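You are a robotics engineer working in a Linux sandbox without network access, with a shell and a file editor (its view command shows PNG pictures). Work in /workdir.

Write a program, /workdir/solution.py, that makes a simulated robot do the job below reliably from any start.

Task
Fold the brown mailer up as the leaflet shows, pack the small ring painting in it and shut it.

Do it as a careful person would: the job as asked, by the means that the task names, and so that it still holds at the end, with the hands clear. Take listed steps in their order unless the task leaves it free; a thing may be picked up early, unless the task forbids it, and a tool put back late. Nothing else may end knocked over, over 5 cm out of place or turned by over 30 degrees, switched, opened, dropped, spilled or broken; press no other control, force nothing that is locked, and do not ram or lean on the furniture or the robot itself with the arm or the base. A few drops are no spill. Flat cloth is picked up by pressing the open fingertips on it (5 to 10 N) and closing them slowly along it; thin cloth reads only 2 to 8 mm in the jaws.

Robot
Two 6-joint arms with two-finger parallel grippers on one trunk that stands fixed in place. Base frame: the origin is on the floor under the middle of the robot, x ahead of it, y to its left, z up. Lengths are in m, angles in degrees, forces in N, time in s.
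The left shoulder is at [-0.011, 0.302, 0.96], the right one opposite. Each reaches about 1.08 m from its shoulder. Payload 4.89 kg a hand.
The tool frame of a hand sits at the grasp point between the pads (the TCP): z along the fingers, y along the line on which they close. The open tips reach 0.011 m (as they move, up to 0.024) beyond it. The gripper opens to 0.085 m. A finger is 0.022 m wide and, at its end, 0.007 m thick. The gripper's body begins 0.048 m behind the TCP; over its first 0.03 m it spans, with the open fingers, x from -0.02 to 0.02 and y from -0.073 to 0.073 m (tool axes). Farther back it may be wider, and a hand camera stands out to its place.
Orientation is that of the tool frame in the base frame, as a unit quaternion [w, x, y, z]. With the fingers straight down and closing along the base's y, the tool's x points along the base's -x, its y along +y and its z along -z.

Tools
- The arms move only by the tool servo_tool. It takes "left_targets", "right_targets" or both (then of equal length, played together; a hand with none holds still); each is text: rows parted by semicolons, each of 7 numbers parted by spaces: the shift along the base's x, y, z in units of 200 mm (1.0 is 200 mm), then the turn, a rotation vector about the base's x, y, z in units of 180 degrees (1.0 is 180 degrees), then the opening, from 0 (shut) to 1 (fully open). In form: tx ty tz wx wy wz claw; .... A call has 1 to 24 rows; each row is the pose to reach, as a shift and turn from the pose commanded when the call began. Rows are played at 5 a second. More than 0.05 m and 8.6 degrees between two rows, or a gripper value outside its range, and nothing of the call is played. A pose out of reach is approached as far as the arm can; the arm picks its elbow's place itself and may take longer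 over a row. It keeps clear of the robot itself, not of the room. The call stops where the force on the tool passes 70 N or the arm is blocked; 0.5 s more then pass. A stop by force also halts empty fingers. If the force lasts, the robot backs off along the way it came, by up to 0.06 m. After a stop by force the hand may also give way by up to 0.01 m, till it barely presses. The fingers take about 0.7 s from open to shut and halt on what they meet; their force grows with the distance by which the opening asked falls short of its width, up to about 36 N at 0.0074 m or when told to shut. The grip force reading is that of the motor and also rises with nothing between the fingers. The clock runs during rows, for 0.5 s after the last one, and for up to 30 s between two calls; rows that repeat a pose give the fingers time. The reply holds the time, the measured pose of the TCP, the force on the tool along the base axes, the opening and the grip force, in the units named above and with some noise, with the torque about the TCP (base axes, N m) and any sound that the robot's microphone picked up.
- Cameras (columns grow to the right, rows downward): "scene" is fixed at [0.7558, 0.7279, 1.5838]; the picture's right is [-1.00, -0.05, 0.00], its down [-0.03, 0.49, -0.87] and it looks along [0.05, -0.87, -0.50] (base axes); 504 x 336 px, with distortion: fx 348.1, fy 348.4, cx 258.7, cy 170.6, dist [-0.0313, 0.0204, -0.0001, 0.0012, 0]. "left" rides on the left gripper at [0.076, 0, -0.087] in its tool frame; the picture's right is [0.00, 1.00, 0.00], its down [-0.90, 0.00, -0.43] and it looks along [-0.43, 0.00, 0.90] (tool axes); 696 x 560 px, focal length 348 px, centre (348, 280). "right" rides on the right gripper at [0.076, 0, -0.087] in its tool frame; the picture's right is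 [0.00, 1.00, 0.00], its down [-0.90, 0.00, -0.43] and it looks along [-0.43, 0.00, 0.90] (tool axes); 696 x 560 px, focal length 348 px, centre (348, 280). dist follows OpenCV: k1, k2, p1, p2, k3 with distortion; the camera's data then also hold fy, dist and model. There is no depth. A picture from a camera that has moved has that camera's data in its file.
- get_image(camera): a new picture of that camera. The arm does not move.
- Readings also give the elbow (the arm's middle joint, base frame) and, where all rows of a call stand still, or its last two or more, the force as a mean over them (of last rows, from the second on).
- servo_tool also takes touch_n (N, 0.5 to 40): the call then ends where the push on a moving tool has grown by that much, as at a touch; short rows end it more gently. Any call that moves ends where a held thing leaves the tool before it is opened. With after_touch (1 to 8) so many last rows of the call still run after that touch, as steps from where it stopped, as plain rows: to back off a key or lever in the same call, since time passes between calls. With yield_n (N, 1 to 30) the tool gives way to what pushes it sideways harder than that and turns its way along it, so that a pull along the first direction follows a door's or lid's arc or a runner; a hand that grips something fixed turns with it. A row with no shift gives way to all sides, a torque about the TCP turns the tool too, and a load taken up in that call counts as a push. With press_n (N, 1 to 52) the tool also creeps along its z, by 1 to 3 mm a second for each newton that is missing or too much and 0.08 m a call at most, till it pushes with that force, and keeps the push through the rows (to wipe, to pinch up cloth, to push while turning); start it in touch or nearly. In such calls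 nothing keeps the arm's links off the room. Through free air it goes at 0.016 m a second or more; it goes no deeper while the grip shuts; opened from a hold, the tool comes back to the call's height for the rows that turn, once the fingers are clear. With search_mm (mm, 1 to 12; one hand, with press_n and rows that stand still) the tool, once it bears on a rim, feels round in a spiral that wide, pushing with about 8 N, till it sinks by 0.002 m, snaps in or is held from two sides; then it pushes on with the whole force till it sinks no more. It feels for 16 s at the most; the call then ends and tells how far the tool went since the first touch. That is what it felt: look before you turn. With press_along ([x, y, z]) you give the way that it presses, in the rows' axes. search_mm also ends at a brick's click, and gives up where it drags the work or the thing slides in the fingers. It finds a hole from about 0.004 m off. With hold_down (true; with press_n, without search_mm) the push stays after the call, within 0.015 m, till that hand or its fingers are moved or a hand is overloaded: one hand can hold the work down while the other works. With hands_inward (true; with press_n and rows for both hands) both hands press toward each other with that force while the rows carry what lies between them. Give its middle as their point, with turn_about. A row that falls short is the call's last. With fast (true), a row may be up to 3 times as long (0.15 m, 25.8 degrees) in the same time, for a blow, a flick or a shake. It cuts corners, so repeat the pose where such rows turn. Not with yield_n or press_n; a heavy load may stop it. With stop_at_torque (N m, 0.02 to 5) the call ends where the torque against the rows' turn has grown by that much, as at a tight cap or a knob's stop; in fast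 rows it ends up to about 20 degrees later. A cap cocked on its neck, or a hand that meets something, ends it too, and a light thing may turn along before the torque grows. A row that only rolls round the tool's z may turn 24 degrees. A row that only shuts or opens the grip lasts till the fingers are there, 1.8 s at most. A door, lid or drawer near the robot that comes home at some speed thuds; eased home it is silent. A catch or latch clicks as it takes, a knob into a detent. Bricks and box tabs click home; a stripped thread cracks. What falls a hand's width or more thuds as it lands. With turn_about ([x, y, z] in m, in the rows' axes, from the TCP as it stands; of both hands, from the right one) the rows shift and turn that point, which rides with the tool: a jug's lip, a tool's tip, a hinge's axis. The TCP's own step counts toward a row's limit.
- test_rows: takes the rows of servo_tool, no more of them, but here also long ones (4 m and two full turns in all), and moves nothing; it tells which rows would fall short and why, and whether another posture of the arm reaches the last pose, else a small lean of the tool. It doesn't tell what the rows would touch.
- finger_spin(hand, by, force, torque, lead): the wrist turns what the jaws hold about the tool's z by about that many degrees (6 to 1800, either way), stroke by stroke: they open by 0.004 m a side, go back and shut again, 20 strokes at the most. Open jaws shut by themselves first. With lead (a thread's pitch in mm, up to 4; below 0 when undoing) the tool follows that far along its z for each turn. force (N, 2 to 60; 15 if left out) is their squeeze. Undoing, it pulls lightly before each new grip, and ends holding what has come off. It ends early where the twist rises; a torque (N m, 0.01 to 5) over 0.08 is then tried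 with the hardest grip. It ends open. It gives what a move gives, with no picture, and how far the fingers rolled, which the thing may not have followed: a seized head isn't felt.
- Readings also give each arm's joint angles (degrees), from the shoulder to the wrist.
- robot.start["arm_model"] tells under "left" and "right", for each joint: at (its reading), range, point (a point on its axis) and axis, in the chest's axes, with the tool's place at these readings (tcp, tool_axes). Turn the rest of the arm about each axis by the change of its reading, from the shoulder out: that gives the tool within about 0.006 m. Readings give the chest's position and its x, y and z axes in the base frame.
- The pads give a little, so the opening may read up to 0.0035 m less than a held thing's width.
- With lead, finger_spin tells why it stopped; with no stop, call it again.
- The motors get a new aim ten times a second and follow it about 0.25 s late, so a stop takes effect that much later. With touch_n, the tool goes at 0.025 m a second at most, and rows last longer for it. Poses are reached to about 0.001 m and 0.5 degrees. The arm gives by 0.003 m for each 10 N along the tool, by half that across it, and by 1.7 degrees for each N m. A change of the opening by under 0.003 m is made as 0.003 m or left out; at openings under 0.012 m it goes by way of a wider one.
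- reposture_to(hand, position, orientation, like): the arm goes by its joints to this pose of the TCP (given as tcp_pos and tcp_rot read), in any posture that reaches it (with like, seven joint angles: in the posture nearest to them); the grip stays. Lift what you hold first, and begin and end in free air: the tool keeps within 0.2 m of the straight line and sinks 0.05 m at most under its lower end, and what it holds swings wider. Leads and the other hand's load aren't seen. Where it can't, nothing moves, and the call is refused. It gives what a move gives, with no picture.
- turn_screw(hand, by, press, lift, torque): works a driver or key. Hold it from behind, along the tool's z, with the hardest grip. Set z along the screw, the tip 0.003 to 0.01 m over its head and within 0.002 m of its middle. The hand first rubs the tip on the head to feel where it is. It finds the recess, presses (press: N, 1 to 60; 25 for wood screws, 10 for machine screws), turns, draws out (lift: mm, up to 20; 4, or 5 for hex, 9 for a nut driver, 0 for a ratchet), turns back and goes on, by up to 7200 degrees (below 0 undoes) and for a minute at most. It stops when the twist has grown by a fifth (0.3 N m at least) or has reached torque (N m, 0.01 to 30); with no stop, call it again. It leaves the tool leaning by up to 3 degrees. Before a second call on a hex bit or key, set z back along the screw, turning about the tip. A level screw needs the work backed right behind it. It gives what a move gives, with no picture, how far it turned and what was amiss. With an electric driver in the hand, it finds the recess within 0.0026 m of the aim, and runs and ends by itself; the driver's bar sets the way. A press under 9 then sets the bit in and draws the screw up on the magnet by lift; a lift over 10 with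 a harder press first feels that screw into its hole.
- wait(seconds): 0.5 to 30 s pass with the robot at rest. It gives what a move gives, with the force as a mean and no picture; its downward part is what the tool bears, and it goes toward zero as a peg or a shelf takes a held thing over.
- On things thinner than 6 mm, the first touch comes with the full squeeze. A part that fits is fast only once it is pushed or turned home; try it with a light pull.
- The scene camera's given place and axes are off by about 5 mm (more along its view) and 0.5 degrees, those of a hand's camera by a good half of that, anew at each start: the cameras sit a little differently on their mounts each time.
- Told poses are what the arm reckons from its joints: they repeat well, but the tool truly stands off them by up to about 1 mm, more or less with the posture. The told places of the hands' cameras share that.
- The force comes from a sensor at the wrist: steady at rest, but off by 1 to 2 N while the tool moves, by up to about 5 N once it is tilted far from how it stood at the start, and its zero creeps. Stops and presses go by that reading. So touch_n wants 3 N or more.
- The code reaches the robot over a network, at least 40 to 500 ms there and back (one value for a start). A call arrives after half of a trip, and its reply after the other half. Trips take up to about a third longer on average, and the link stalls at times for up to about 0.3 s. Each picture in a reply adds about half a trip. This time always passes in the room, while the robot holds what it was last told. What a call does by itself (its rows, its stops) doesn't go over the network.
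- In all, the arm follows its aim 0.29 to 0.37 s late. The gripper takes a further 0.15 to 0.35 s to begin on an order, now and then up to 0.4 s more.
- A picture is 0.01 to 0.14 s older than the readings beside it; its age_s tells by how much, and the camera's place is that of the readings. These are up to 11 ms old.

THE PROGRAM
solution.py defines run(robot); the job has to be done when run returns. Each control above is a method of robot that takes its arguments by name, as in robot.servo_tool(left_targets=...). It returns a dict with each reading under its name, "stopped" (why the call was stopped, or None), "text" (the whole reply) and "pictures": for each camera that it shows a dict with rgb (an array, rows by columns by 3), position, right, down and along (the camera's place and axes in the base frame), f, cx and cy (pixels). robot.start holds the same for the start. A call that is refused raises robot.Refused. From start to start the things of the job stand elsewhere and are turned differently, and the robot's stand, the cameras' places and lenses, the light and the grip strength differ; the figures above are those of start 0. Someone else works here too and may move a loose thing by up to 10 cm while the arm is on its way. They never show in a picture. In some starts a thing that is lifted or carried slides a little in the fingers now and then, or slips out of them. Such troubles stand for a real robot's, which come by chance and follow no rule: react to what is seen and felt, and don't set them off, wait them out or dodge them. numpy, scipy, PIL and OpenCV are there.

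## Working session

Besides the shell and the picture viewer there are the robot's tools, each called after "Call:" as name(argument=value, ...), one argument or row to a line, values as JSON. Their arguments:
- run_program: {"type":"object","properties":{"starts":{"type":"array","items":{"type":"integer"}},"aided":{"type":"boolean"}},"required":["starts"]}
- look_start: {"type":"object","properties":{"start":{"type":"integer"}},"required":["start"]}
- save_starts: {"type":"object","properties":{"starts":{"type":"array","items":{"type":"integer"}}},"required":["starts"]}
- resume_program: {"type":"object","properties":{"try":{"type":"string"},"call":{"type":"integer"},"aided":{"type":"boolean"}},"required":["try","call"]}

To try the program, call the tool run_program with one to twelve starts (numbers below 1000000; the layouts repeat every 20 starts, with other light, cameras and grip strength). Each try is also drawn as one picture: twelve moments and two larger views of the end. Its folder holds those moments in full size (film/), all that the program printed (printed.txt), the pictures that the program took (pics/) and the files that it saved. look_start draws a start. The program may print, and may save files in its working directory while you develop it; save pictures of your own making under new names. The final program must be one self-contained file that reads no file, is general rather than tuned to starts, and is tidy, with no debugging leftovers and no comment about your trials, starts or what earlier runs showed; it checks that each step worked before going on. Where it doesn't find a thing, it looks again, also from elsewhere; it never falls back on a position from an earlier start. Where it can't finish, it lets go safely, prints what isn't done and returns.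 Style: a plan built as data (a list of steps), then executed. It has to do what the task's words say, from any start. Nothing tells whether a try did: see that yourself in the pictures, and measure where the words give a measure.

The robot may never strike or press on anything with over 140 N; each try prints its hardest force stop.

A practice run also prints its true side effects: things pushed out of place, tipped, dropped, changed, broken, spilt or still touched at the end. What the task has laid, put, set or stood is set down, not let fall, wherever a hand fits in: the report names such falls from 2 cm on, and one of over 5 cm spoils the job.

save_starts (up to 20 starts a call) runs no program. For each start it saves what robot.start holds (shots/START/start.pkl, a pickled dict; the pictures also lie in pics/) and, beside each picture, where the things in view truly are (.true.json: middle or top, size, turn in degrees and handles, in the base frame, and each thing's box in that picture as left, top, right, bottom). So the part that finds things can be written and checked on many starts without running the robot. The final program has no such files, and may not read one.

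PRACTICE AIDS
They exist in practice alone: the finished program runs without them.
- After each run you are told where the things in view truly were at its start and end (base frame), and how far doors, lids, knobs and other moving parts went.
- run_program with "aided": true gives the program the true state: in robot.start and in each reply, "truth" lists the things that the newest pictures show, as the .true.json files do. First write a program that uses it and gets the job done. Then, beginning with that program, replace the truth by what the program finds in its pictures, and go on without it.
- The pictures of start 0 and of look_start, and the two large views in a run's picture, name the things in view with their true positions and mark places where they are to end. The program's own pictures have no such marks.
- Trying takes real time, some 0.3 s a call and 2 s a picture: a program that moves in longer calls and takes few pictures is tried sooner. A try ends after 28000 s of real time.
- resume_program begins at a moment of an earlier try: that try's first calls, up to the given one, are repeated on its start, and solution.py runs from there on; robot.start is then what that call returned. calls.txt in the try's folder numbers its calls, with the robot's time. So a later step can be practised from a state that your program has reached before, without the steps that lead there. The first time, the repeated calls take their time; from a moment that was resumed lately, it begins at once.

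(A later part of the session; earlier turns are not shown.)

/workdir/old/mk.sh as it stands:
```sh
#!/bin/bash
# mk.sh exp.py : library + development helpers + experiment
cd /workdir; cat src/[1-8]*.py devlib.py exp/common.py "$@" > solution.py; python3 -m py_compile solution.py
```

```bash
cd /workdir && cat src/50_poses.py src/60_job.py src/70_moving.py
```

```text
# ---------------------------------------------------------------- poses of the hands

ENDS = {"front": -1, "back": 1}
WALL_OVERFOLD, EAR_OVERFOLD, WING_OVERFOLD = 143.0, 145.0, 150.0    # card springs back by about 60 degrees
PAINTING_LEAN = (-41.0, 72.0)   # v of its lower edge, and its angle, when it leans on the front wall


def dipping(way, pitch):
    """The unit vector that points `pitch` degrees below the level direction `way`."""
    return way * cosd(pitch) - UP * sind(pitch)


def vantage(target, azimuth, slant, span):
    """The camera `span` mm from the target, which it sees above the open fingers."""
    inward = -heading(azimuth)
    axes = tool_axes(dipping(inward, 108 - slant), -inward)
    return target - MM * span * dipping(inward, 90 - slant) - axes @ CAMERA_PLACE, axes, FULL_OPEN


def pinch(box, panel, folds, spot, way, camera, lift=0.0):
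    """The pads on both faces of a panel. The tips' `spot` and the fingers' `way` are given on the flat blank."""
    turn, shift = fold(folds)[panel]
    axes = box.axes @ turn @ tool_axes(heading(way), camera * heading(way + 90))
    return tip_pose(box.to_base(turn @ [*spot, CARD / 2] + shift + lift * UP), axes)


def ear_pinch(box, wall, angle):
    """The ear on side +1 is the handle by which a wall is folded."""
    end = ENDS[wall]
    return pinch(box, wall, {wall: angle}, (116, 85 * end), 180 + 30 * end, end, lift=1.0)


def floor_hold(box, side, height):
    """The shut fingers over the box's floor, leaning away from `side`, where the other hand works."""
    return tip_pose(box.at(-38 * side, -10, height), tool_axes(dipping(side * box.u, 70), -side * box.u))


def sweep(hinge, radius, angle, pitch, gap):
    """Where the shut fingertips, dipping by `pitch`, push an upright tab that has turned in by `angle`."""
    along, normal = np.array([cosd(angle), -sind(angle)]), np.array([sind(angle), cosd(angle)])
    stand_off = CARD / 2 + gap + PAD_HALF_WIDTH * abs(normal[1]) + TIP_THICKNESS * sind(pitch) * normal[0]
    return hinge + radius * along + stand_off * normal


def ear_push(box, side, end, angle, gap=0.0):
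    u, v = sweep((90, BASE_V + 1), 42, angle, 42, gap)
    return tip_pose(box.at(side * u, end * v, 13), tool_axes(dipping(-side * box.u, 42), -box.v))


def ear_keep(box, side, u, height, opening):
    """Each finger on top of one ear of this side: pressed and drawn in, they pull both walls upright."""
    return tip_pose(box.at(side * u, 0, height), tool_axes(dipping(-side * box.u, 85), side * box.u), opening)


KEEP_DRAW = [(92, 55, 78), (84, 52.5, 68), (74, 50.5, 60), (74, 44, 60)]


def side_pose(box, side, u, height, pitch, opening=0.0):
    """At a side wall, with the pad's end of the lower, or outer, finger at `u` and `height`."""
    inward = -side * box.u
    middle = box.at(side * u, -8, height) + MM * opening / 2 * dipping(inward, pitch - 90)
    return tip_pose(middle, tool_axes(dipping(inward, pitch), -box.v), opening)


def side_roll(box, side):
    """From under the side panel: raise the outer wall, then tip the hand till the inner wall hangs in the box."""
    poses = [side_pose(box, side, *stage) for stage in ((220, -12, 0), (200, -20, -2), (170, -27, -5), (135, -25, -8))]
    for angle in range(0, 91, 10):
        pitch = -8 + 8 * min(angle, 60) / 60
        under = CARD / 2 + TIP_THICKNESS * abs(cosd(angle - pitch))
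        poses.append(side_pose(box, side, BASE_U + 40 * cosd(angle) + under * sind(angle),
                               CARD / 2 + 40 * sind(angle) - under * cosd(angle), pitch))
    poses += [side_pose(box, side, 95, 38, 0, opening) for opening in (15, 30, 45)]
    return poses + [side_pose(box, side, 95, 38, pitch, 45) for pitch in np.arange(7.5, 91, 7.5)]


def side_squeeze(box, side):
    """Shut the fingers on the double wall while they sink along it."""
    stages = ((37, 15), (30, 11), (24, 9), (19, 9), (14, 9.5), (9, 10), (5, 10))
    return [side_pose(box, side, 95, height, 90, opening) for opening, height in stages for _ in range(2)]


def painting_grip(middle, along, up, tilt, opening=0.0):
    """The pads on the painting's faces near its top; the hand leans by `tilt` toward the end that `along` points to."""
    axes = tool_axes(-up * cosd(tilt) - along * sind(tilt), up * sind(tilt) - along * cosd(tilt))
    return opened(tip_pose(middle + MM * (min(38, tilt) * along + 27 * up), axes, PAINTING_THICKNESS), opening)


def leaning_grip(box, side, v, angle, lift, tilt, opening=0.0):
    """That grip when the painting's lower edge is `lift` mm over the floor at `v` and it leans to the front."""
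    up, face = dipping(-box.v, -angle), dipping(box.v, angle - 90)
    middle = box.at(0, v, CARD + lift) + MM * (PAINTING_HEIGHT * up + PAINTING_THICKNESS * face) / 2
    return painting_grip(middle, side * box.u, up, tilt, opening)


def painting_descent(box, side):
    """The painting's upper edge rests on one pad and slides down it while the hand comes upright."""
    poses = []
    for v, angle, pitch, opening, overlap in ((44, 45, 48, 21, 17), (46, 40, 57, 29, 14), (48, 34, 67, 37, 11),
                                              (50, 28, 76, 45, 9), (52, 22, 83, 52, 7), (53, 17, 87, 57, 5),
                                              (58, 12, 90, 62, 2)):
        edge = box.at(0, v, CARD) + MM * PAINTING_HEIGHT * dipping(-box.v, -angle)
        fingers, across = dipping(box.v, pitch), dipping(box.v, pitch - 90)
        poses.append(tip_pose(edge + MM * (overlap * fingers + opening / 2 * across),
                              tool_axes(fingers, -side * box.u), opening))
    return poses


UPRIGHT = {"front": 90.0, "back": 90.0}
WING_STYLES = {1: (25, 45), -1: (10, 15)}   # side -> the holding hand's lean and the pushing hand's dip


def lid_hold(box, side):
    """The upright lid held from above, leaning away from the wing on `side`."""
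    return pinch(box, "lid", UPRIGHT, (-15 * side, 223), -90 + side * WING_STYLES[side][0], -side)


def wing_push(box, side, angle, gap=0.0):
    pitch = WING_STYLES[side][1]
    u, v = sweep((LID_U, BASE_V), 31, angle, pitch, gap)
    return tip_pose(box.at(side * u, v, 120), tool_axes(dipping(-side * box.u, pitch), -box.v))


def tray_hold(box):
    return pinch(box, "front", UPRIGHT, (-42, -93), 60, 1)


def flap_pinch(box, lid, flap):
    return pinch(box, "flap", {**UPRIGHT, "lid": lid, "flap": flap}, (0, FLAP_HINGE_V + 10), -90, 1)


def roof_points(box, lid, flap):
    """Where the rear fingertip meets the lid, and the front one the flap, from outside."""
    placed = fold({**UPRIGHT, "lid": lid, "flap": flap})
    return [box.to_base(placed[name][0] @ [0, FLAP_HINGE_V + way, 0] + placed[name][1])
            for name, way in (("lid", -46), ("flap", 28))]


def roof_pose(box, lid, flap):
    """The open fingers astride the flap's crease: their opening sets the flap's angle, their place the lid's."""
    rear, front = roof_points(box, lid, flap)
    return tip_pose((rear + front) / 2, tool_axes(cross(box.u, front - rear), box.u),
                    np.linalg.norm(rear - front) / MM)


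def one_finger(box, point, finger, pitch, opening):
    """The rear (-1) or front (+1) fingertip on `point`, the hand dipping toward the front."""
    return tip_pose(point - finger * MM * opening / 2 * dipping(-box.v, pitch - 90),
                    tool_axes(dipping(-box.v, pitch), box.u), opening)


def lid_tuck(box):
    """Catch the flap, bend it under the lid and bring the lid down till the flap is behind the front wall."""
    caught = [one_finger(box, roof_points(box, lid, flap)[1], 1, pitch, 70)
              for lid, flap, pitch in ((0, 55, 66), (14, 62, 62))]
    bent = [roof_pose(box, *angles) for angles in
            ((22, 75), (24, 90), (25, 105), (26, 122), (45, 122), (65, 122), (77, 120))]
    freed = [one_finger(box, roof_points(box, 77, 90)[0], -1, *stage) for stage in ((98, 54), (90, 70))]
    return caught + bent + freed


# ---------------------------------------------------------------- what the robot knows

class Job:
    """The hands, and what the right hand's camera has shown of the mailer, the painting and the counter."""

    def __init__(self, robot):
        self.robot, self.room = robot, Room()
        self.left, self.right = Hand(robot, "left", self.room), Hand(robot, "right", self.room)
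        self.left.other, self.right.other = self.right, self.left
        self.box, self.folds = None, {}
        self.painting, self.packed = None, None
        self.ground, self.first_views, self.height_felt = None, None, False
        self.stations = {}

    @property
    def edge(self):
        return self.room.edge

    def note_mailer(self, state):
        self.box, self.folds = frame_of(state), {name: state[name] for name in PANELS if name in state}
        self.room.things["mailer"] = self.box.to_base(card_points(self.folds))

    def note_painting(self, state):
        self.painting = state
        self.room.things["painting"] = PAINTING.rim(state)[0][::3]

    def picture(self):
        return View(self.robot.get_image(camera="right")["pictures"]["right"], self.right)

    def view_of(self, target, azimuth=-90, span=430):
        """A picture of the target, from as near to this azimuth (from the counter's edge) as the arm gets."""
        for turn, slant in sorted(itertools.product(range(-120, 121, 15), (18, 30, 42)),
                                  key=lambda option: abs(option[0]) + 3 * option[1]):
            pose = vantage(target, self.edge.yaw + azimuth + turn, slant, span)
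            if self.right.room_at([pose], self.left.joints, in_air=True) > 5 and self.right.route(pose):
                self.right.travel(pose, settle=1)
                return self.picture()
        raise Trouble("the right hand's camera cannot get a view")

    def recognise(self, view, hoped):
        """The mailer's state in the picture, with or without the folds `hoped` for; None if it does not show."""
        return None

    def look(self, hoped=None):
        """Find the mailer anew, from elsewhere and farther off if need be."""
        middle = self.room.things["mailer"].mean(axis=0)
        for azimuth, span in ((-90, 430), (-45, 430), (-135, 430), (-90, 560)):
            state = self.recognise(self.view_of(middle, azimuth, span), hoped or {})
            if state:
                return self.note_mailer(state)
        raise Trouble("the mailer is not to be seen")

    def confirm(self):
        """Glance at the mailer before a hand closes in: it has to lie where it was seen."""
        return None


# ---------------------------------------------------------------- finding things and moving the mailer about

WORK_DEPTH = 70.0   # mm from the counter's edge to the mailer's middle: a finger then fits under its near side
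PRESSED_TIP = 2.2   # mm above the counter that a fingertip reads when it presses on the flat card
SPOTS = [("front", (45, -88)), ("front", (116, -85)), ("base", (182, -28)), ("base", (182, 28)),
         ("back", (120, 86)), ("lid", (103, 190)), ("flap", (45, 256)), ("flap", (0, 256))]


def glimpse_blank(job):
    """The first sight of the blank and the counter's edge; the hand turns and tips till it has both."""
    hand, view = job.right, View(job.robot.start["pictures"]["right"], job.right)
    start = hand.pose
    for tip, turn in ((0, 0), (20, 0), (20, 45), (20, -45), (35, 0), (0, 0)):
        if tip or turn or hand.pose is not start:
            hand.move((start[0], turning(UP, turn) @ turning([0, -1, 0], tip) @ start[1], FULL_OPEN), settle=1)
            view = job.picture()
        hand.brown = card_tint(view)
        state, share = find_blank(view)
        job.room.edge = find_counter_edge([view], MM * state["z"], job.left.arm.base) if share > 0.6 else None
        if job.edge:
            return job.note_mailer(state)
    raise Trouble("no flat mailer is to be seen on the counter")


def adjust_camera(job, height=None):
    """Correct the camera's mount so that all first views agree on the blank, at this height if it is known."""
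    views, state = job.first_views
    spreads = dict(x=20, y=20, yaw=5, **({"z": 20} if height is None else {}))
    state, share = MAILER.fit([(view, card_evidence(view, job.edge)) for view in views],
                              state if height is None else {**state, "z": height / MM}, spreads, job.right.mount)
    if share < 0.7:
        raise Trouble("the pictures disagree on where the mailer lies")
    above = [view for view in views if job.edge.to_local(view.told_place)[1] > -30] or views
    edge = find_counter_edge(above, MM * state["z"], job.left.arm.base, job.edge) or job.edge
    job.room.edge = Frame([*edge.origin[:2], MM * state["z"]], edge.yaw)
    job.first_views = views, state


def survey(job):
    """Look the counter over, from several sides."""
    job.right.mount[:] = 0
    if job.box is None:
        glimpse_blank(job)
    else:
        job.look()
    middle = job.box.to_base(BLANK_MIDDLE)
    views = [job.view_of(middle + MM * along * job.edge.u, azimuth)
             for along, azimuth in ((0, 0), (200, -90), (-220, -90), (0, -180))]
    job.first_views = views, state_of(job.box, {})
    adjust_camera(job)
    job.note_mailer(job.first_views[1])
    job.ground = Ground(job.edge, *job.first_views)
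    for along in (None, -350, 350, -500, 500):
        if along:
            views = [job.view_of(middle + MM * along * job.edge.u, azimuth) for azimuth in (-120, -60)]
        state, share = find_painting(views, job.edge)
        if share > 0.22:
            return job.note_painting(state)
    raise Trouble("the painting is not to be seen")


def take_hold(job, hand, pose, opening, stand_off, thickness=CARD):
    """Close in along the fingers and grip."""
    ready = opened(pose, opening)
    hand.travel(backed(ready, stand_off), settle=1)
    job.confirm()
    hand.approach(ready)
    hand.grip(0)
    if abs(hand.width - thickness) > 0.5 + thickness / 4:
        raise Trouble(f"the {hand.name} hand's fingers did not find what they were to hold")


def let_go(hand, opening, way):
    """Open the fingers and draw them back."""
    hand.grip(opening)
    hand.move(backed(hand.pose, way))


def press_floor(job, above, force):
    """The right hand's shut fingers come down on the card and press; `above` gives their pose for a height."""
    hand = job.right
    hand.travel(above(150), settle=1)
    job.confirm()
    hand.move(above(75))
    hand.approach(above(14))
    hand.touch(above(-6), 5)
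    hand.press(force, hold=True)
    if hand.force[2] < force / 2 or abs(job.box.to_local(hand.tip)[2] - CARD) > 9:
        raise Trouble("the right hand did not come to bear on the card")


def drag_blank(job):
    """Press on the flat blank and draw it to the counter's edge. The press also tells the counter's height."""
    hand, box = job.right, job.box
    station = job.edge.to_local(folding_station(job).to_base(BLANK_MIDDLE))[0]
    way = min((job.edge.at(station + along, WORK_DEPTH) - box.to_base(BLANK_MIDDLE) for along in range(-120, 161, 20)),
              key=lambda way: np.linalg.norm(way) / MM / 4 + crowding(
                  job, [Frame(box.origin + part * way, box.yaw) for part in np.linspace(0, 1, 8)]))
    spot = max(itertools.product((-40, 0, 40), (0, 30, 90)), key=lambda spot: -abs(job.edge.to_local(
        box.at(*spot) + way)[1] - WORK_DEPTH) - abs(spot[0]) - abs(spot[1] - 30))
    axes = max((tool_axes(dipping(job.edge.v, pitch), heading(job.edge.yaw + side))
                for pitch in (90, 80) for side in (-90, -45, -135, 0)),
               key=lambda axes: min(AMPLE_ROOM, hand.room_at(
                   [tip_pose(box.at(*spot, height), axes) for height in (150, 0)], job.left.joints)))
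    press_floor(job, lambda height: tip_pose(box.at(*spot, height), axes), 17)
    height = hand.tip[2]
    hand.press(17, moved(hand.pose, 1.1 * way), hold=True)
    height = min(height, hand.tip[2]) - MM * PRESSED_TIP
    hand.rise(20)
    if not job.height_felt:
        adjust_camera(job, height)
        job.height_felt = True
    job.note_mailer(state_of(Frame([*(box.origin + way)[:2], job.edge.origin[2]], box.yaw), job.folds))
    hand.move(moved(hand.pose, 0.07 * UP))


def crowding(job, frames, folds=None):
    """A cost for how near the mailer comes to other things in these places."""
    points = card_points(job.folds if folds is None else folds)
    short = [max(0.0, 25 - job.ground.gap(frame.to_base(points))) for frame in frames]
    return 5 * (max(short) + np.mean(short))


def course(job, goal, turn, middle, via=None):
    """The mailer's places on its way to the goal. It turns about its point `middle`: at `via`, or as it goes."""
    stops = [(job.box.to_base(middle), 0)] + ([] if via is None else [(via, 0), (via, turn)])
    stops += [(goal.to_base(middle), turn)]
    frames = [job.box]
    for (first, turned), (last, to_turn) in zip(stops, stops[1:]):
        count = int(np.ceil(max(np.linalg.norm(last - first) / 0.02, abs(to_turn - turned) / 7)))
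        frames += [Frame(first + part * (last - first), job.box.yaw + turned + part * (to_turn - turned)).shifted(
            -middle[0], -middle[1]) for part in np.arange(1, count + 1) / max(count, 1)]
    return frames


def blank_grips(job, frames):
    """Ways for the left hand to pinch the overhanging blank, each with its poses for as long as it overhangs."""
    card = card_points({})
    for (panel, (u, v)), side, way, camera in itertools.product(SPOTS, (1, -1), range(0, 360, 15), (1, -1)):
        count = len(list(itertools.takewhile(
            lambda frame: job.edge.to_local(frame.at(side * u, v))[1] < -22
            and abs(wrap(frame.yaw + way - job.edge.yaw - 90)) < 55, frames)))
        if count > 1:
            poses = [pinch(frame, panel, {}, (side * u, v), way, camera, lift=0.7) for frame in frames[:count]]
            centres = frames[0].to_local(poses[0][0] + MM * GRIPPER_BALLS[:, :3] @ poses[0][1].T)
            if (distance.cdist(centres, card).min(axis=1) - GRIPPER_BALLS[:, 3]).min() > 14:
                yield poses


def wall_grips(job, frames):
    """Ways for the right hand to carry the box along by its front wall."""
    return ([pinch(frame, "front", job.folds, (0, -82), 90, camera, lift=0.5) for frame in frames] for camera in (1, -1))


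def stroke(job, goal):
    """Slide the mailer toward the goal, as far as one grip takes it."""
    flat = job.folds.get("front", 0) < 45
    hand, grips, middle = (job.left, blank_grips, BLANK_MIDDLE) if flat else (job.right, wall_grips, np.zeros(3))
    turn, along = wrap(goal.yaw - job.box.yaw), job.edge.to_local(goal.to_base(middle))[0]
    vias = [None] + [job.edge.at(along + u, depth) for u in range(-120, 161, 20)
                     for depth in ([WORK_DEPTH] if flat else [WORK_DEPTH, 50, 130])]
    courses = [course(job, goal, way, middle, via) for via in vias for way in (turn, turn - np.sign(turn) * 360)]
    for frames in sorted(courses, key=lambda frames: 3 * len(frames) + crowding(job, frames))[:12]:
        best = (0, -np.inf, None)
        for poses in sorted(grips(job, frames), key=len, reverse=True):
            if len(poses) < best[0] or best[:2] >= (len(poses), AMPLE_ROOM):
                break
            rooms = np.minimum.accumulate([min(AMPLE_ROOM, hand.room_at([backed(pose, 90), pose, poses[i - (i > 0)]],
                                                                        hand.other.joints))
                                           for i, pose in enumerate(poses)])
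            count = int((rooms > 4).sum())
            best = max(best, (count, rooms[count - 1], poses[:count]), key=lambda option: option[:2])
        if best[0] >= min(4, len(frames)):
            take_hold(job, hand, best[2][0], 32, 90)
            hand.move(*best[2][1:])
            job.note_mailer(state_of(frames[best[0] - 1], job.folds))
            return let_go(hand, 30, 90)
    raise Trouble("no grip is found that would move the mailer on")


def bring(job, goal):
    """Slide the mailer about till it is seen at the goal."""
    for _ in range(8):
        miss = job.edge.to_local(job.box.origin) - job.edge.to_local(goal.origin)
        if abs(miss[0]) < 20 and abs(miss[1]) < 8 and abs(wrap(job.box.yaw - goal.yaw)) < 4:
            return
        if not job.folds and job.edge.to_local(job.box.to_base(BLANK_MIDDLE))[1] > WORK_DEPTH + 30:
            drag_blank(job)
        else:
            stroke(job, goal)
        job.look()
    raise Trouble("the mailer does not get to where it is needed")


def room_for(job, tasks):
    """The least room that the tasks leave: each is a hand, its poses, and the pose of the other hand meanwhile."""
    room = AMPLE_ROOM + 6
    for hand, poses, other in tasks:
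        beside = None if other is None else hand.other.arm.solve(other)
        room = min(room, hand.room_at(poses, beside))
    return room


def folding_station(job, side=1):
    """Where the tray is folded: at the counter's edge, with this side toward the robot."""
    def station(along, side):
        return Frame(job.edge.at(along, WORK_DEPTH), job.edge.yaw - 90 * side)

    def merit(along):
        box = station(along, 1)
        tasks = [(job.left, [ear_pinch(box, wall, angle) for angle in (0, 70, WALL_OVERFOLD)], None) for wall in ENDS]
        for near in (1, -1):
            box = station(along, near)
            hold, keep = floor_hold(box, near, CARD), ear_keep(box, -near, *KEEP_DRAW[-1])
            tasks += [(job.right, [floor_hold(box, near, 150), hold], None), (job.right, [keep], None),
                      (job.left, [ear_push(box, near, end, 90) for end in (1, -1)], hold),
                      (job.left, side_roll(box, near)[::4], hold if near > 0 else keep)]
        walled = {"front": 81, "back": 81}
        return (10 * room_for(job, tasks) - crowding(job, [station(along, 1)], {})
                - crowding(job, [Frame(box.origin, yaw) for yaw in range(0, 360, 20)], walled) / 3)

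    if "folding" not in job.stations:
        here = job.edge.to_local(job.box.origin)[0]
        job.stations["folding"] = max(here + np.arange(-300, 301, 20), key=lambda u: merit(u) - abs(u - here) / 20)
    return station(job.stations["folding"], side)


def turned_station(job):
    return folding_station(job, -1)


def closing_station(job):
    """Where the box is packed and shut: there both hands reach its lid, and the painting can be brought in."""
    def merit(box):
        flap = [flap_pinch(box, 0, 0), flap_pinch(box, -18, 104)]
        tasks = [(job.right, flap, tray_hold(box)), (job.left, [backed(tray_hold(box), 60), tray_hold(box)], None),
                 (job.right, lid_tuck(box)[::2], None)]
        for side in (1, -1):
            holder, hold = job.left if side > 0 else job.right, lid_hold(box, side)
            tasks += [(holder, [backed(hold, 90), hold], None),
                      (holder.other, [wing_push(box, side, 0, 50), wing_push(box, side, WING_OVERFOLD)], hold)]
        room = room_for(job, tasks)
        if room > 0:
            room = min(room, laying_side(job, box)[0], standing_side(job, box, hand, tilt)[0])
        return 10 * room - crowding(job, [box]) - abs(wrap(box.yaw - job.edge.yaw - 60)) / 3

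    if "closing" not in job.stations:
        hand, tilt, _ = painting_pick(job)
        job.stations["closing"] = max((Frame(job.edge.at(job.stations["folding"] + along, WORK_DEPTH), job.edge.yaw + turn)
                                       for along in range(-120, 181, 30) for turn in range(15, 106, 15)), key=merit)
    return job.stations["closing"]
```

```bash
cd /workdir && cat src/80_skills.py src/90_plan.py fake.py devlib.py lib.py mk.sh
```

```text
# ---------------------------------------------------------------- folding, packing and shutting

def fold_wall(job, wall):
    """The left hand takes the wall by its ear, bends it well past upright and eases it back."""
    hand, box, start = job.left, job.box, job.folds.get(wall, 0.0)
    take_hold(job, hand, ear_pinch(box, wall, start), 36, 70)
    hand.move(*[ear_pinch(box, wall, angle) for angle in np.linspace(start, WALL_OVERFOLD, 20)[1:]], settle=15)
    hand.move(*[ear_pinch(box, wall, angle) for angle in np.linspace(WALL_OVERFOLD, 86, 9)[1:]])
    hand.grip(25)
    hand.move(backed(hand.pose, 60), moved(backed(hand.pose, 60), 0.05 * box.u))


def hold_floor(job, side):
    box = job.box
    press_floor(job, lambda height: floor_hold(box, side, height), 20)


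def leave_floor(job):
    job.right.rise(15)
    job.right.move(moved(job.right.pose, 0.13 * UP))


def fold_ears(job, side):
    """The right hand holds the floor down; the left one sweeps both ears of this side into the box."""
    hand, box = job.left, job.box
    outward = MM * side * box.u
    hold_floor(job, side)
    for end in (1, -1):
        start = ear_push(box, side, end, 0, gap=16)
        arc = [ear_push(box, side, end, angle) for angle in np.linspace(0, EAR_OVERFOLD, 14)]
        hand.travel(moved(start, 60 * outward), start, *arc, settle=8)
        hand.move(moved(arc[-1], 125 * outward))
    hand.move(moved(hand.pose, 50 * outward))
    leave_floor(job)


def keep_ears(job, side):
    """With the box held by the near side panel, the right hand bears on the far ears and draws the walls upright."""
    hand, box = job.right, job.box
    take_hold(job, job.left, pinch(box, "base", {}, (188 * side, -8), 90 + 90 * side, side, lift=0.5), 32, 60)
    u, height, opening = KEEP_DRAW[0]
    hand.travel(ear_keep(box, -side, u, height + 70, opening), ear_keep(box, -side, u, height + 12, opening))
    for stage in KEEP_DRAW:
        hand.move(ear_keep(box, -side, *stage), shift=0.006, settle=1)
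    if hand.force[2] < 6:
        raise Trouble("the right hand did not come to bear on the ears")
    let_go(job.left, 32, 45)


def roll_side(job, side):
    """The left hand raises the side wall, rolls it over the ears and presses its tabs into the floor."""
    hand, box = job.left, job.box
    first = job.folds.get(("inner", -side), 0) < 45
    (keep_ears if first else hold_floor)(job, side)
    hand.travel(side_pose(box, side, 230, 20, 0), *side_roll(box, side))
    hand.move(side_pose(box, side, 95, 17, 90, 45), shift=0.008)
    if first:
        job.right.move(job.right.measured(job.right.pose[2]))
    hand.sounds = ""
    hand.move(*side_squeeze(box, side), settle=1)
    hand.grip(30)
    hand.move(side_pose(box, side, 105, 70, 90, 30), side_pose(box, side, 87, 66, 90), settle=3)
    hand.touch(side_pose(box, side, 87, 50, 90), 5)
    hand.press(22)
    hand.rise(30)
    hand.move(side_pose(box, side, 230, 100, 70))
    if first:
        job.right.move(opened(moved(job.right.pose, 0.012 * UP), 80))
    leave_floor(job)


def painting_pick(job):
    """The hand, tilt and pose with which the painting is best taken from its holder."""
    frame = frame_of(job.painting)

    def option(hand, end, tilt, skew):
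        pose = painting_grip(frame.at(0, 0, PAINTING_HEIGHT / 2), heading(frame.yaw + end + skew), UP, tilt)
        room = hand.room_at([backed(pose, 70), pose, moved(pose, 0.06 * UP)])
        return (3 * min(room, AMPLE_ROOM) - abs(skew) - abs(tilt - 40) / 8 - 2 * (hand is job.left),
                room, hand, tilt, pose)

    _, room, *pick = max((option(*choice) for choice in itertools.product(
        (job.right, job.left), (0, 180), range(20, 81, 10), range(-24, 25, 4))), key=lambda found: found[0])
    if room < 1:
        raise Trouble("the painting is out of reach")
    return pick


def standing_side(job, box, hand, tilt):
    """The room, and the side from which this hand best stands the painting in the box."""
    return max((min(AMPLE_ROOM + 6, hand.room_at([leaning_grip(box, side, *PAINTING_LEAN, lift, tilt)
                                                  for lift in (90, 0)])), side) for side in (1, -1))


def laying_poses(box, side):
    """The right hand takes the leaning painting from above and draws its foot to the back wall."""
    return [leaning_grip(box, side, v, angle, lift, 0)
            for v, angle, lift in ((*PAINTING_LEAN, 0), (-38, 72, 4), (0, 60, 4), (44, 45, 4), (44, 45, -4))]


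def laying_side(job, box):
    """The room, and the side that the right hand's camera is best turned away from, to lay the painting down."""
    return max((min(AMPLE_ROOM + 6, job.right.room_at(laying_poses(box, side) + painting_descent(box, side)[::3])), side)
               for side in (1, -1))


def stand_painting(job):
    """Take the painting from its holder and stand it in the box, leaning on the front wall."""
    box = job.box
    hand, tilt, grip = painting_pick(job)
    side = standing_side(job, box, hand, tilt)[1]
    take_hold(job, hand, grip, 50, 70, PAINTING_THICKNESS)
    corners = (job.room.things.pop("painting")[::6] - grip[0]) @ grip[1] / MM
    hand.load = np.c_[corners, np.full(len(corners), 6.0)]
    hand.move(moved(grip, 0.03 * UP), shift=0.01)
    hand.move(moved(grip, 0.06 * UP))
    hand.travel(painting_grip(box.at(0, -35, 120), side * box.u, UP, tilt),
                *[leaning_grip(box, side, *PAINTING_LEAN, lift, tilt) for lift in (30, 6)])
    hand.touch(leaning_grip(box, side, *PAINTING_LEAN, -4, tilt), 3)
    hand.load = hand.load[:0]
    let_go(hand, 34, 90)
    if hand is job.left:
        hand.move(moved(hand.pose, -0.12 * job.edge.v))


def lay_painting(job):
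    """Lay the leaning painting flat on the box's floor."""
    hand, box = job.right, job.box
    side = laying_side(job, box)[1]
    grip, *carry, down = laying_poses(box, side)
    take_hold(job, hand, grip, 36, 70, PAINTING_THICKNESS)
    hand.move(*carry, shift=0.02)
    hand.touch(down, 3)
    for pose in painting_descent(box, side):
        hand.move(pose, settle=1)
    clear = moved(hand.pose, -0.006 * box.v)
    hand.move(clear, moved(clear, 0.12 * UP))


def fold_wing(job, side):
    """One hand holds the lid while the other sweeps this wing in."""
    box = job.box
    holder, pusher = (job.left, job.right) if side > 0 else (job.right, job.left)
    start = wing_push(box, side, 0, gap=12)
    beside = moved(start, 0.045 * side * box.u)
    pusher.travel(moved(beside, -0.07 * box.v))
    take_hold(job, holder, lid_hold(box, side), 40, 90)
    pusher.move(beside, start, *[wing_push(box, side, angle) for angle in np.linspace(0, WING_OVERFOLD, 14)], settle=12)
    out = wing_push(box, side, 75, gap=25)
    pusher.move(wing_push(box, side, 110), wing_push(box, side, 75), out, moved(out, 0.06 * side * box.u))
    let_go(holder, 40, 90)
    job.left.move(moved(job.left.pose, -0.1 * job.edge.v))


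def fold_flap(job):
    """The left hand holds the tray while the right one bends the flap over the lid's edge."""
    hand, box = job.right, job.box
    hand.travel(backed(opened(flap_pinch(box, 0, 0), 36), 70))
    take_hold(job, job.left, tray_hold(box), 24, 60)
    take_hold(job, hand, flap_pinch(box, 0, 0), 36, 70)
    hand.move(*[flap_pinch(box, -18 * min(1, 1.5 * part), 104 * part) for part in np.arange(1, 15) / 14], settle=6)
    hand.move(flap_pinch(box, -9, 80), flap_pinch(box, 0, 58))
    let_go(hand, 30, 60)
    let_go(job.left, 24, 60)
    job.left.move(moved(job.left.pose, -0.1 * box.u))


def shut_lid(job):
    """Tuck the flap in behind the front wall and press the lid home."""
    hand, box = job.right, job.box
    first, *rest = lid_tuck(box)
    hand.travel(moved(first, 0.05 * UP), settle=1)
    job.confirm()
    hand.approach(moved(first, 0.002 * UP))
    for pose in rest:
        hand.move(pose, shift=0.012, settle=1)
    hand.touch(moved(one_finger(box, roof_points(box, 90, 90)[0], -1, 90, 70), -0.004 * UP), 8)
    hand.press(15)
    hand.rise(8)
    hand.move(moved(hand.pose, 0.08 * UP))


# ---------------------------------------------------------------- the plan

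# `folds` are the angles that the mailer's panels have to show once the step is done.
Step = namedtuple("Step", "name station action arguments folds", defaults=(None, None, (), {}))


def ears(side):
    return {("front ear", side): 80.0, ("back ear", side): 80.0}


def side_wall(side):
    return {(name, side): 90.0 for name in ("outer", "top", "inner", "front ear", "back ear")} | UPRIGHT


PLAN = [
    Step("find the mailer and the painting", None, survey),
    Step("draw the blank to the counter's edge", None, drag_blank),
    Step("fold the front wall up", folding_station, fold_wall, ("front",), {"front": 81.0}),
    Step("fold the back wall up", folding_station, fold_wall, ("back",), {"back": 81.0}),
    Step("fold the first two ears in", folding_station, fold_ears, (1,), ears(1)),
    Step("fold the other two ears in", turned_station, fold_ears, (-1,), ears(-1)),
    Step("roll the first side wall over and lock it", turned_station, roll_side, (-1,), side_wall(-1)),
    Step("roll the other side wall over and lock it", folding_station, roll_side, (1,), side_wall(1)),
    Step("stand the painting in the box", closing_station, stand_painting),
    Step("lay the painting flat", None, lay_painting),
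    Step("fold one wing of the lid in", closing_station, fold_wing, (1,), {("wing", 1): 84.0}),
    Step("fold the other wing in", closing_station, fold_wing, (-1,), {("wing", -1): 84.0}),
    Step("fold the flap", closing_station, fold_flap, (), {"flap": 55.0}),
    Step("shut the lid", closing_station, shut_lid, (), {"lid": 90.0, "flap": 90.0}),
]
TRIES = 3


def withdraw(job):
    """Set down what is carried, let go, and draw both hands back."""
    for hand in (job.left, job.right):
        if len(hand.load):
            hand.touch(moved(hand.pose, -0.25 * UP), 5)
            hand.load = hand.load[:0]
        hand.pose = hand.measured(hand.pose[2])
        hand.grip(min(FULL_OPEN, hand.width + 20))
        hand.play(densify(hand.pose, [backed(hand.pose, 80)]))


def carry_out(job, step):
    """Do the step and see that it worked, trying again if it did not; tell whether it is done."""
    for attempt in range(TRIES):
        try:
            if attempt:
                withdraw(job)
                if job.ground:
                    job.look(step.folds)
            if step.station:
                bring(job, step.station(job))
            step.action(job, *step.arguments)
            if step.action is not survey:
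                job.look(step.folds)
            wrong = [name for name, angle in step.folds.items() if abs(job.folds.get(name, 0) - angle) > 14]
            if wrong:
                raise Trouble(f"not folded: {wrong}")
            return True
        except (Trouble, job.robot.Refused) as trouble:
            print(f"{step.name}: {trouble}")
    return False


def run(robot):
    job = Job(robot)
    for number, step in enumerate(PLAN):
        if not carry_out(job, step):
            withdraw(job)
            print("Not done: " + "; ".join(left.name for left in PLAN[number:]))
            return
    print("The mailer is folded, packed and shut.")
from lib import *
import sys
class Fake:
    "kinematics only"
    class Refused(Exception): pass
    def __init__(s,k):
        s.start=startdata(k); s.t=0; s.state=dict(s.start); s.calls=0; s.pics=0; s.least={}
        s.arms={n:Arm(s.start['arm_model'][n],np.array(s.start['chest position'])) for n in ('left','right')}
        s.j={n:np.array(s.start[n+'_joint angles'])[s.arms[n].used] for n in s.arms}; s.bad=[]; s.job=None; s.gap=999; s.slack=999; s.cg=999
    def servo_tool(s,**kw):
        r={k:v for k,v in s.state.items() if k.startswith(('left_','right_','chest'))}; r['stopped']=None; s.calls+=1
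        for n,a in s.arms.items():
            if n+'_targets' not in kw: continue
            p0,R0,_,_=a.forward(s.j[n]); rows=[[float(x) for x in t.split()] for t in kw[n+'_targets'].split(';')]
            assert len(rows)<=24
            if kw.get('touch_n',9)<9: rows[-1]=[x*0.5 for x in rows[-1][:6]]+rows[-1][6:]; r['stopped']='touch'
            o='left' if n=='right' else 'right'; ob=s.arms[o].body(s.j[o])
            for x in rows:
                j=a.solve((p0+0.2*np.array(x[:3]),from_rotvec(np.pi*np.array(x[3:6]))@R0))
                if j is None or np.abs(j-s.j[n]).max()>60 or a.slack(j)<-3: r[n+' hand out of reach']='fake %s'%(None if j is None else j.round()); break
                s.j[n]=j; b=a.body(j); s.slack=min(s.slack,a.slack(j)); s.gap=min(s.gap,(distance.cdist(b,ob)/MM-BODY_RADII[:,None]-BODY_RADII).min()); s.cg=min(s.cg,s.job.room.gap_to_counter(b[4:],BODY_RADII[4:]))
            s.t+=0.2*len(rows)+0.9
            p,R,_,_=a.forward(s.j[n]); q=Rotation.from_matrix(R).as_quat(); w=rows[-1][6]*0.085
            r[n+'_tcp_pos']=p; r[n+'_tcp_rot']=q[[3,0,1,2]]; r[n+'_gripper_width']=max(w,s.thick); r[n+'_joint angles']=np.insert(s.j[n],2,0); r[n+'_ft_force']=[0,0,17]
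        r['t']=s.t; s.state=r; return r
    thick=0.003
G=globals()
def survey_(job):
    S=pickle.load(open(f'/workdir/shots/{job.robot.k}/survey.pkl','rb')); job.room.edge=Frame(*S['E']); job.note_mailer(S['box']); job.note_painting(S['painting'])
    job.ground=Ground.__new__(Ground); job.ground.edge=job.edge; job.ground.gaps=S['gaps']; job.height_felt=True; job.robot.job=job
def pic_(job): job.robot.pics+=1
Job.picture=pic_
Job.recognise=lambda job,view,hoped: state_of(job.box,{**job.folds,**hoped})
Job.confirm=lambda job: pic_(job)
_th=take_hold
def take_hold_(job,hand,pose,o,s,thickness=CARD):
    job.robot.thick=thickness*MM; _th(job,hand,pose,o,s,thickness); job.robot.thick=0.003
_st=stroke
def stroke_(job,goal):
    a=job.box; _st(job,goal); b=job.box; f=lambda x:'(%d,%d,%d)'%(*job.edge.to_local(x.origin)[:2],wrap(x.yaw-job.edge.yaw))
    job.robot.notes.append(f(b)+'g%d'%job.ground.gap(job.room.things['mailer']))
import lib
_tr=Hand.travel
def travel_(h,goal,*a,**k):
    try: _tr(h,goal,*a,**k)
    except Trouble:
        if os.environ.get('WHY'): explain(h,[h.pose,goal]); explain(h.other,[h.other.pose])
        raise
Hand.travel=travel_
lib.take_hold=take_hold_; lib.stroke=stroke_
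def fake(k,upto=99,quiet=False):
    r=Fake(k); r.k=k; r.notes=[]; job=Job(r); survey_(job); t=time.time(); out=[]
    for i,step in enumerate(PLAN[1:upto],1):
        r.gap=r.slack=r.cg=999
        try:
            if step.station: bring(job,step.station(job))
            step.action(job,*step.arguments); job.look(step.folds)
        except Trouble as e:
            out.append('FAIL %d %s: %s'%(i,step.name,e)); break
        if r.gap<25 or r.slack<3 or r.cg<4: out.append('%d:arms %.0f slack %.0f counter %.0f'%(i,r.gap,r.slack,r.cg))
        if step.action is stand_painting: r.notes.append('P')
    print(k,'t=%.0f calls %d pics %d cpu %.0f'%(r.t,r.calls,r.pics,time.time()-t),' '.join(r.notes),'|','; '.join(out),flush=True)
    return job
if __name__=='__main__':
    for k in map(int,sys.argv[1:]): fake(k)

# ---- development only
import json, pickle, os, time
np.set_printoptions(suppress=True,precision=4,linewidth=200)
ONLY=['lid']
def things(r):
    t=r['truth']; t=t['things'] if isinstance(t,dict) else t
    return {x['name']:x for x in t}
def angles(r):
    if 'truth' not in r: return ''
    T=things(r); m=T.get('brown mailer',{})
    return ', '.join('%s %.0f'%(k[13:].replace('right','R').replace('left','L').replace(' wall',''),v['now']) for k,v in sorted(T.items()) if 'now' in v and abs(v['now'])>1.5 and (not ONLY or any(o in k for o in ONLY)))+' '+str((m.get('centre'),m.get('yaw'),m.get('tilt')))
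def truebox(r):
    T=things(r); ref={'brown mailer':('centre',0,0),'brown mailer back wall':('pivot',0,61.5),'brown mailer front wall':('pivot',0,-61.5),'brown mailer left outer wall':('pivot',-93.2,0),'brown mailer right outer wall':('pivot',93.2,0)}
    A=[];Bq=[]; ys=[np.radians(T['brown mailer']['yaw'])]
    for k,(f,u,v) in ref.items():
        if k in T: A.append([u/1000,v/1000]); Bq.append(T[k][f][:2])
    yaw=ys[0]; A=np.array(A);Bq=np.array(Bq)
    if len(A)>=4:
        a=A-A.mean(0); b=Bq-Bq.mean(0); y2=np.arctan2((a[:,0]*b[:,1]-a[:,1]*b[:,0]).sum(),(a*b).sum()); yaw=yaw+0.5*((y2-yaw+np.pi)%(2*np.pi)-np.pi)
    R=np.array([[np.cos(yaw),-np.sin(yaw)],[np.sin(yaw),np.cos(yaw)]])
    return Frame([*(Bq-A@R.T).mean(0),0.911],np.degrees(yaw))
def startdata(k): return pickle.load(open(f'/workdir/shots/{k%20}/start.pkl','rb'))
def trueedge(k):
    "origin at the foot of the left base; u along the edge to the right, v into the counter"
    a,c=json.load(open('/workdir/edges.json'))[str(k%20)]; n=heading(a); L=np.array([0.06,0.42,0.911])
    return Frame(L+n*(c-n@L),a-90)
def say(h,tag='',fr=None):
    r=h.reply; F=h.force; p=h.measured(0); t=p[0]+p[1][:,2]*tip_reach(h.width)*MM
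    extra={k:v for k,v in r.items() if not k.startswith(('left','right','chest')) and k not in('text','t','truth','pictures','stopped')}
    if fr: t=fr.to_local(t); F=F@fr.axes
    print('%-10s t%.0f %s tip'%(tag,r['t'],h.name[0]),np.round(t,1 if fr else 4),'w%.1f F'%h.width,np.round(F,1),angles(r),extra or '',(r['stopped'] or '')[:60])
def explain(h,poses):
    other=h.other.arm.body(h.other.joints)
    for i,p in enumerate(poses):
        j=h.arm.solve(p)
        if j is None: print('  no IK at',i,h.room.edge.to_local(p[0]).round(0)); continue
        b=h.arm.body(j); g=distance.cdist(b,other)/MM-BODY_RADII[:,None]-BODY_RADII
        print(' ',i,h.room.edge.to_local(p[0]).round(0),j.round(0),'slack %.0f self %.0f %s counter %.0f air %.0f'%(h.arm.slack(j),g.min(),tuple(int(x) for x in np.unravel_index(g.argmin(),g.shape)),h.room.gap_to_counter(b[4:],BODY_RADII[4:]),h.room_at([p],None,True)))
import glob
for _f in sorted(glob.glob('/workdir/src/[1-9]*.py'))+['/workdir/devlib.py']: exec(compile(open(_f).read(),_f,'exec'))
class Still:
    def __init__(s,k): s.start=startdata(k)
def hands(k):
    r=Still(k); room=Room(); L=Hand(r,'left',room); R=Hand(r,'right',room); L.other=R; R.other=L; return r,room,L,R
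def overlay(view,rgb,shape,state,evidence=None):
    im=np.clip(rgb[...,::-1]*min(2.2,200/np.percentile(rgb,95)),0,255).astype(np.uint8).copy(); im[~view.seen]//=2; im[~view.seen,0]+=60
    if state:
        ch,px,n=shape.silhouette(view,state); off=find_edges(view,evidence,px,n,3) if evidence is not None else np.zeros(len(px))
        for p,o in zip(px,off): cv2.circle(im,(int(round(p[0])),int(round(p[1]))),1,(0,255,0) if abs(o)<1.5 else (0,0,255),-1)
    return im
def sheet(path,ims,cols,sc=1):
    ims=[cv2.resize(a,None,fx=sc,fy=sc,interpolation=cv2.INTER_AREA) for a in ims]
    while len(ims)%cols: ims.append(ims[0]*0)
    cv2.imwrite(path,np.vstack([np.hstack(ims[i:i+cols]) for i in range(0,len(ims),cols)]))
def logged(run,k):
    "the views that a try logged, with hands that stand as they stood"
    r,room,L,R=hands(k); out=[]
    for e in pickle.load(open(f'/workdir/runs/{run}_start{k}/log.pkl','rb')):
        L.reply,R.reply=e['L'],e['R']; v=View(e['pic'],R if e.get('hand','right')=='right' else L); v.rgb=e['pic']['rgb']; v.truth={'truth':e['truth']}; v.tag=e.get('tag',''); v.entry=e; out.append(v)
    return out,L,R
#!/bin/bash
# mk.sh [exp.py] : sources + development helpers (+ experiment)
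cd /workdir; cat src/[1-9]*.py devlib.py "$@" > solution.py; python3 -m py_compile solution.py
```

View /workdir/start0/pics/000_scene.png

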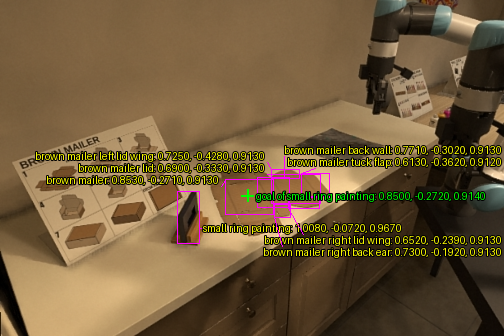

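```bash
cd /workdir && cat exp/s1.py exp/v6.py; cat exp/e37.py; ls runs | tail -30; ls runs/058*
```

```text
def run(robot):
    room=Room(); L=Hand(robot,'left',room); R=Hand(robot,'right',room); L.other=R; R.other=L
    LOG=[]
    def log(pic,r): LOG.append(dict(pic=dict(pic),truth=r.get('truth'),L={k:v for k,v in L.reply.items() if k.startswith('left_')},R={k:v for k,v in R.reply.items() if k.startswith('right_')})); pickle.dump(LOG,open('log.pkl','wb'))
    pic=robot.start['pictures']['right']; log(pic,robot.start)
    v=View(pic,R); R.brown=card_tint(v); st,share=find_blank(v)
    E=room.edge=find_counter_edge([v],st['z']*MM,L.arm.base); box=frame_of(st); mid=box.to_base(BLANK_MIDDLE)
    room.things['mailer']=box.to_base(card_points({}))
    for along,az in ((200,-90),(0,0),(-220,-90),(0,-180)):
        target=mid+MM*along*E.u
        for turn,slant in sorted(itertools.product(range(-90,91,15),(18,30,42)),key=lambda o:abs(o[0])+3*o[1]):
            p=vantage(target,E.yaw+az+turn,slant,430)
            if R.room_at([p],L.joints,in_air=True)>5:
                R.travel(p,settle=1); r=robot.get_image(camera='right'); log(r['pictures']['right'],r); print(along,az,turn,slant,R.reply['t']); break
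from lib import *
import sys
ims=[]; maps=[]; run=sys.argv[1]
for k in [int(a) for a in sys.argv[2:]]:
    V,L,R=logged(run,k); R.brown=card_tint(V[0]); st,_=find_blank(V[0]); t=time.time()
    E=find_counter_edge(V[:1],st['z']*MM,L.arm.base); tb=truebox(V[2].truth)
    shown=[(v,card_evidence(v,E)) for v in V]
    s1,sh1=MAILER.fit(shown,st,dict(x=20,y=20,z=20,yaw=5),R.mount)
    s2,sh2=MAILER.fit(shown,{**s1,'z':911.0},dict(x=20,y=20,yaw=5),R.mount)
    e=lambda s: '%s %.2f'%(tb.to_local(frame_of(s).origin).round(1),wrap(s['yaw']-tb.yaw))
    Es=[find_counter_edge([v],0.911,L.arm.base,E) for v in V]
    E=find_counter_edge([v for v in V if E.to_local(v.told_place)[1]>-30],0.911,L.arm.base,E)
    print(k,'free',e(s1),'| felt',e(s2),'share %.2f'%sh2,round(E.yaw,2),end='')
    p,sh=find_painting(V[1:],E); T=things(V[3].truth)['small ring painting']
    print('    painting share %.2f'%sh,(frame_of(p).origin[:2]/MM-np.array(T['centre'][:2])*1000).round(1),round(wrap(2*(p['yaw']-T['yaw']))/2,1),round(p['lean'],1),'%.1fs'%(time.time()-t))
    ev=painting_evidence(V[3],E); im=overlay(V[3],V[3].rgb,PAINTING,p,ev); c=V[3].project(frame_of(p).at(0,0,45)[None])[0].astype(int); crop=lambda a: cv2.getRectSubPix(a,(240,240),(float(c[0]),float(c[1])))
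    ims+=[crop(im),crop(np.dstack([(127+127*ev).astype(np.uint8)]*3))]
    G=Ground(E,V,s2)
    m=np.dstack([np.clip(127+G.gaps,0,255).astype(np.uint8)]*3); m[G.gaps<0]=(0,0,255)
    q=((E.to_local(frame_of(s2).to_base(card_points({})))[:,:2]-G.CORNER)/10).astype(int); q=q[(q[:,1]>=0)&(q[:,1]<55)]; m[q[:,0],q[:,1]]=(0,200,0)
    maps.append(cv2.resize(m.transpose(1,0,2)[::-1],None,fx=3,fy=3,interpolation=0))
    pickle.dump(dict(E=(E.origin,E.yaw),gaps=G.gaps,box=s2,painting=p),open(f'shots/{k%20}/survey.pkl','wb'))
sheet('v/m.png',ims[::2],5); sheet('v/m1.png',maps,3,0.75)
def run(robot):
    w=setup(robot,2); E=w.E; L=w.L; R=w.R; ONLY[:]=['lid','flap']
    L.pose=opened(L.pose,24); R.pose=opened(R.pose,30)
    box=seebox(w,'left')
    A=[front_pose(box,0,55,66,70,28,off=25),front_pose(box,0,55,66,70,28,off=2),front_pose(box,14,62,62,70,28)]
    B=[roof_pose(box,l,p,d=46,s=28) for l,p in ((22,75),(24,90),(25,105),(26,122),(45,122),(65,122),(77,120))]
    C=[rear_pose(box,77,98,54),rear_pose(box,77,90,70)]
    R.travel(A[0],before=[moved(R.pose,UP*0.06)],after=A[1:2]); say(R,'at',box)
    for p in A[2:]+B+C:
        R.move(p,shift=0.012,settle=1); say(R,'roof',box)
    R.touch(rear_pose(box,90,90,70,off=-4),8); say(R,'touch',box)
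    R.play([R.pose]*5,press_n=15); say(R,'press',box)
    R.rise(8); say(R,'up',box); R.rise(60); say(R,'up',box); robot.wait(seconds=3)
    seebox(w,'left'); seebox(w,'right')
040_start2
041_start2
042_start2
043_start2
044_start2
045_start2
046_start2
047_start2
048_start2
049_start2
050_start2
051_start2
052_start2
053_start2
054_start2
055_start2
056_start2
057_start2
058_start2
059_start2
060_start0
060_start1
060_start2
060_start3
060_start4
060_start5
060_start6
060_start7
060_start8
060_start9
calls.txt
film
film.png
pics
printed.txt
solution.py
```

```bash
cd /workdir && ./mk.sh exp/s1.py && grep -n "def front_pose" -A8 exp/common.py exp/*.py | head -30; cat py
```

```text
exp/common.py:199:def front_pose(box,lam,phi,pitch,opening,s=34,cam=1,off=0):
exp/common.py-200-    b=crease(box,lam)+MM*(s*lid_dir(box,lam+phi)+(1.5+off)*lid_dir(box,lam+phi-90))
exp/common.py-201-    f=-UP*sind(pitch)-box.v*cosd(pitch); fw=unit(cross(f,box.u)); fw=fw if fw@box.v<0 else -fw
exp/common.py-202-    return tip_pose(b-fw*opening/2*MM,tool_axes(f,cam*box.u),opening)
exp/common.py-203-def rear_pose(box,lam,pitch,opening,d=46,cam=1,off=0):
exp/common.py-204-    a=crease(box,lam)+MM*(-d*lid_dir(box,lam)+(1.5+off)*lid_dir(box,lam-90))
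exp/common.py-205-    f=-UP*sind(pitch)-box.v*cosd(pitch); fw=unit(cross(f,box.u)); fw=fw if fw@box.v<0 else -fw
exp/common.py-206-    return tip_pose(a+fw*opening/2*MM,tool_axes(f,cam*box.u),opening)
--
exp/common.py:199:def front_pose(box,lam,phi,pitch,opening,s=34,cam=1,off=0):
exp/common.py-200-    b=crease(box,lam)+MM*(s*lid_dir(box,lam+phi)+(1.5+off)*lid_dir(box,lam+phi-90))
exp/common.py-201-    f=-UP*sind(pitch)-box.v*cosd(pitch); fw=unit(cross(f,box.u)); fw=fw if fw@box.v<0 else -fw
exp/common.py-202-    return tip_pose(b-fw*opening/2*MM,tool_axes(f,cam*box.u),opening)
exp/common.py-203-def rear_pose(box,lam,pitch,opening,d=46,cam=1,off=0):
exp/common.py-204-    a=crease(box,lam)+MM*(-d*lid_dir(box,lam)+(1.5+off)*lid_dir(box,lam-90))
exp/common.py-205-    f=-UP*sind(pitch)-box.v*cosd(pitch); fw=unit(cross(f,box.u)); fw=fw if fw@box.v<0 else -fw
exp/common.py-206-    return tip_pose(a+fw*opening/2*MM,tool_axes(f,cam*box.u),opening)
#!/bin/bash
cd /workdir; PYTHONPATH=/workdir:$PYTHONPATH exec python3 "$@"
```

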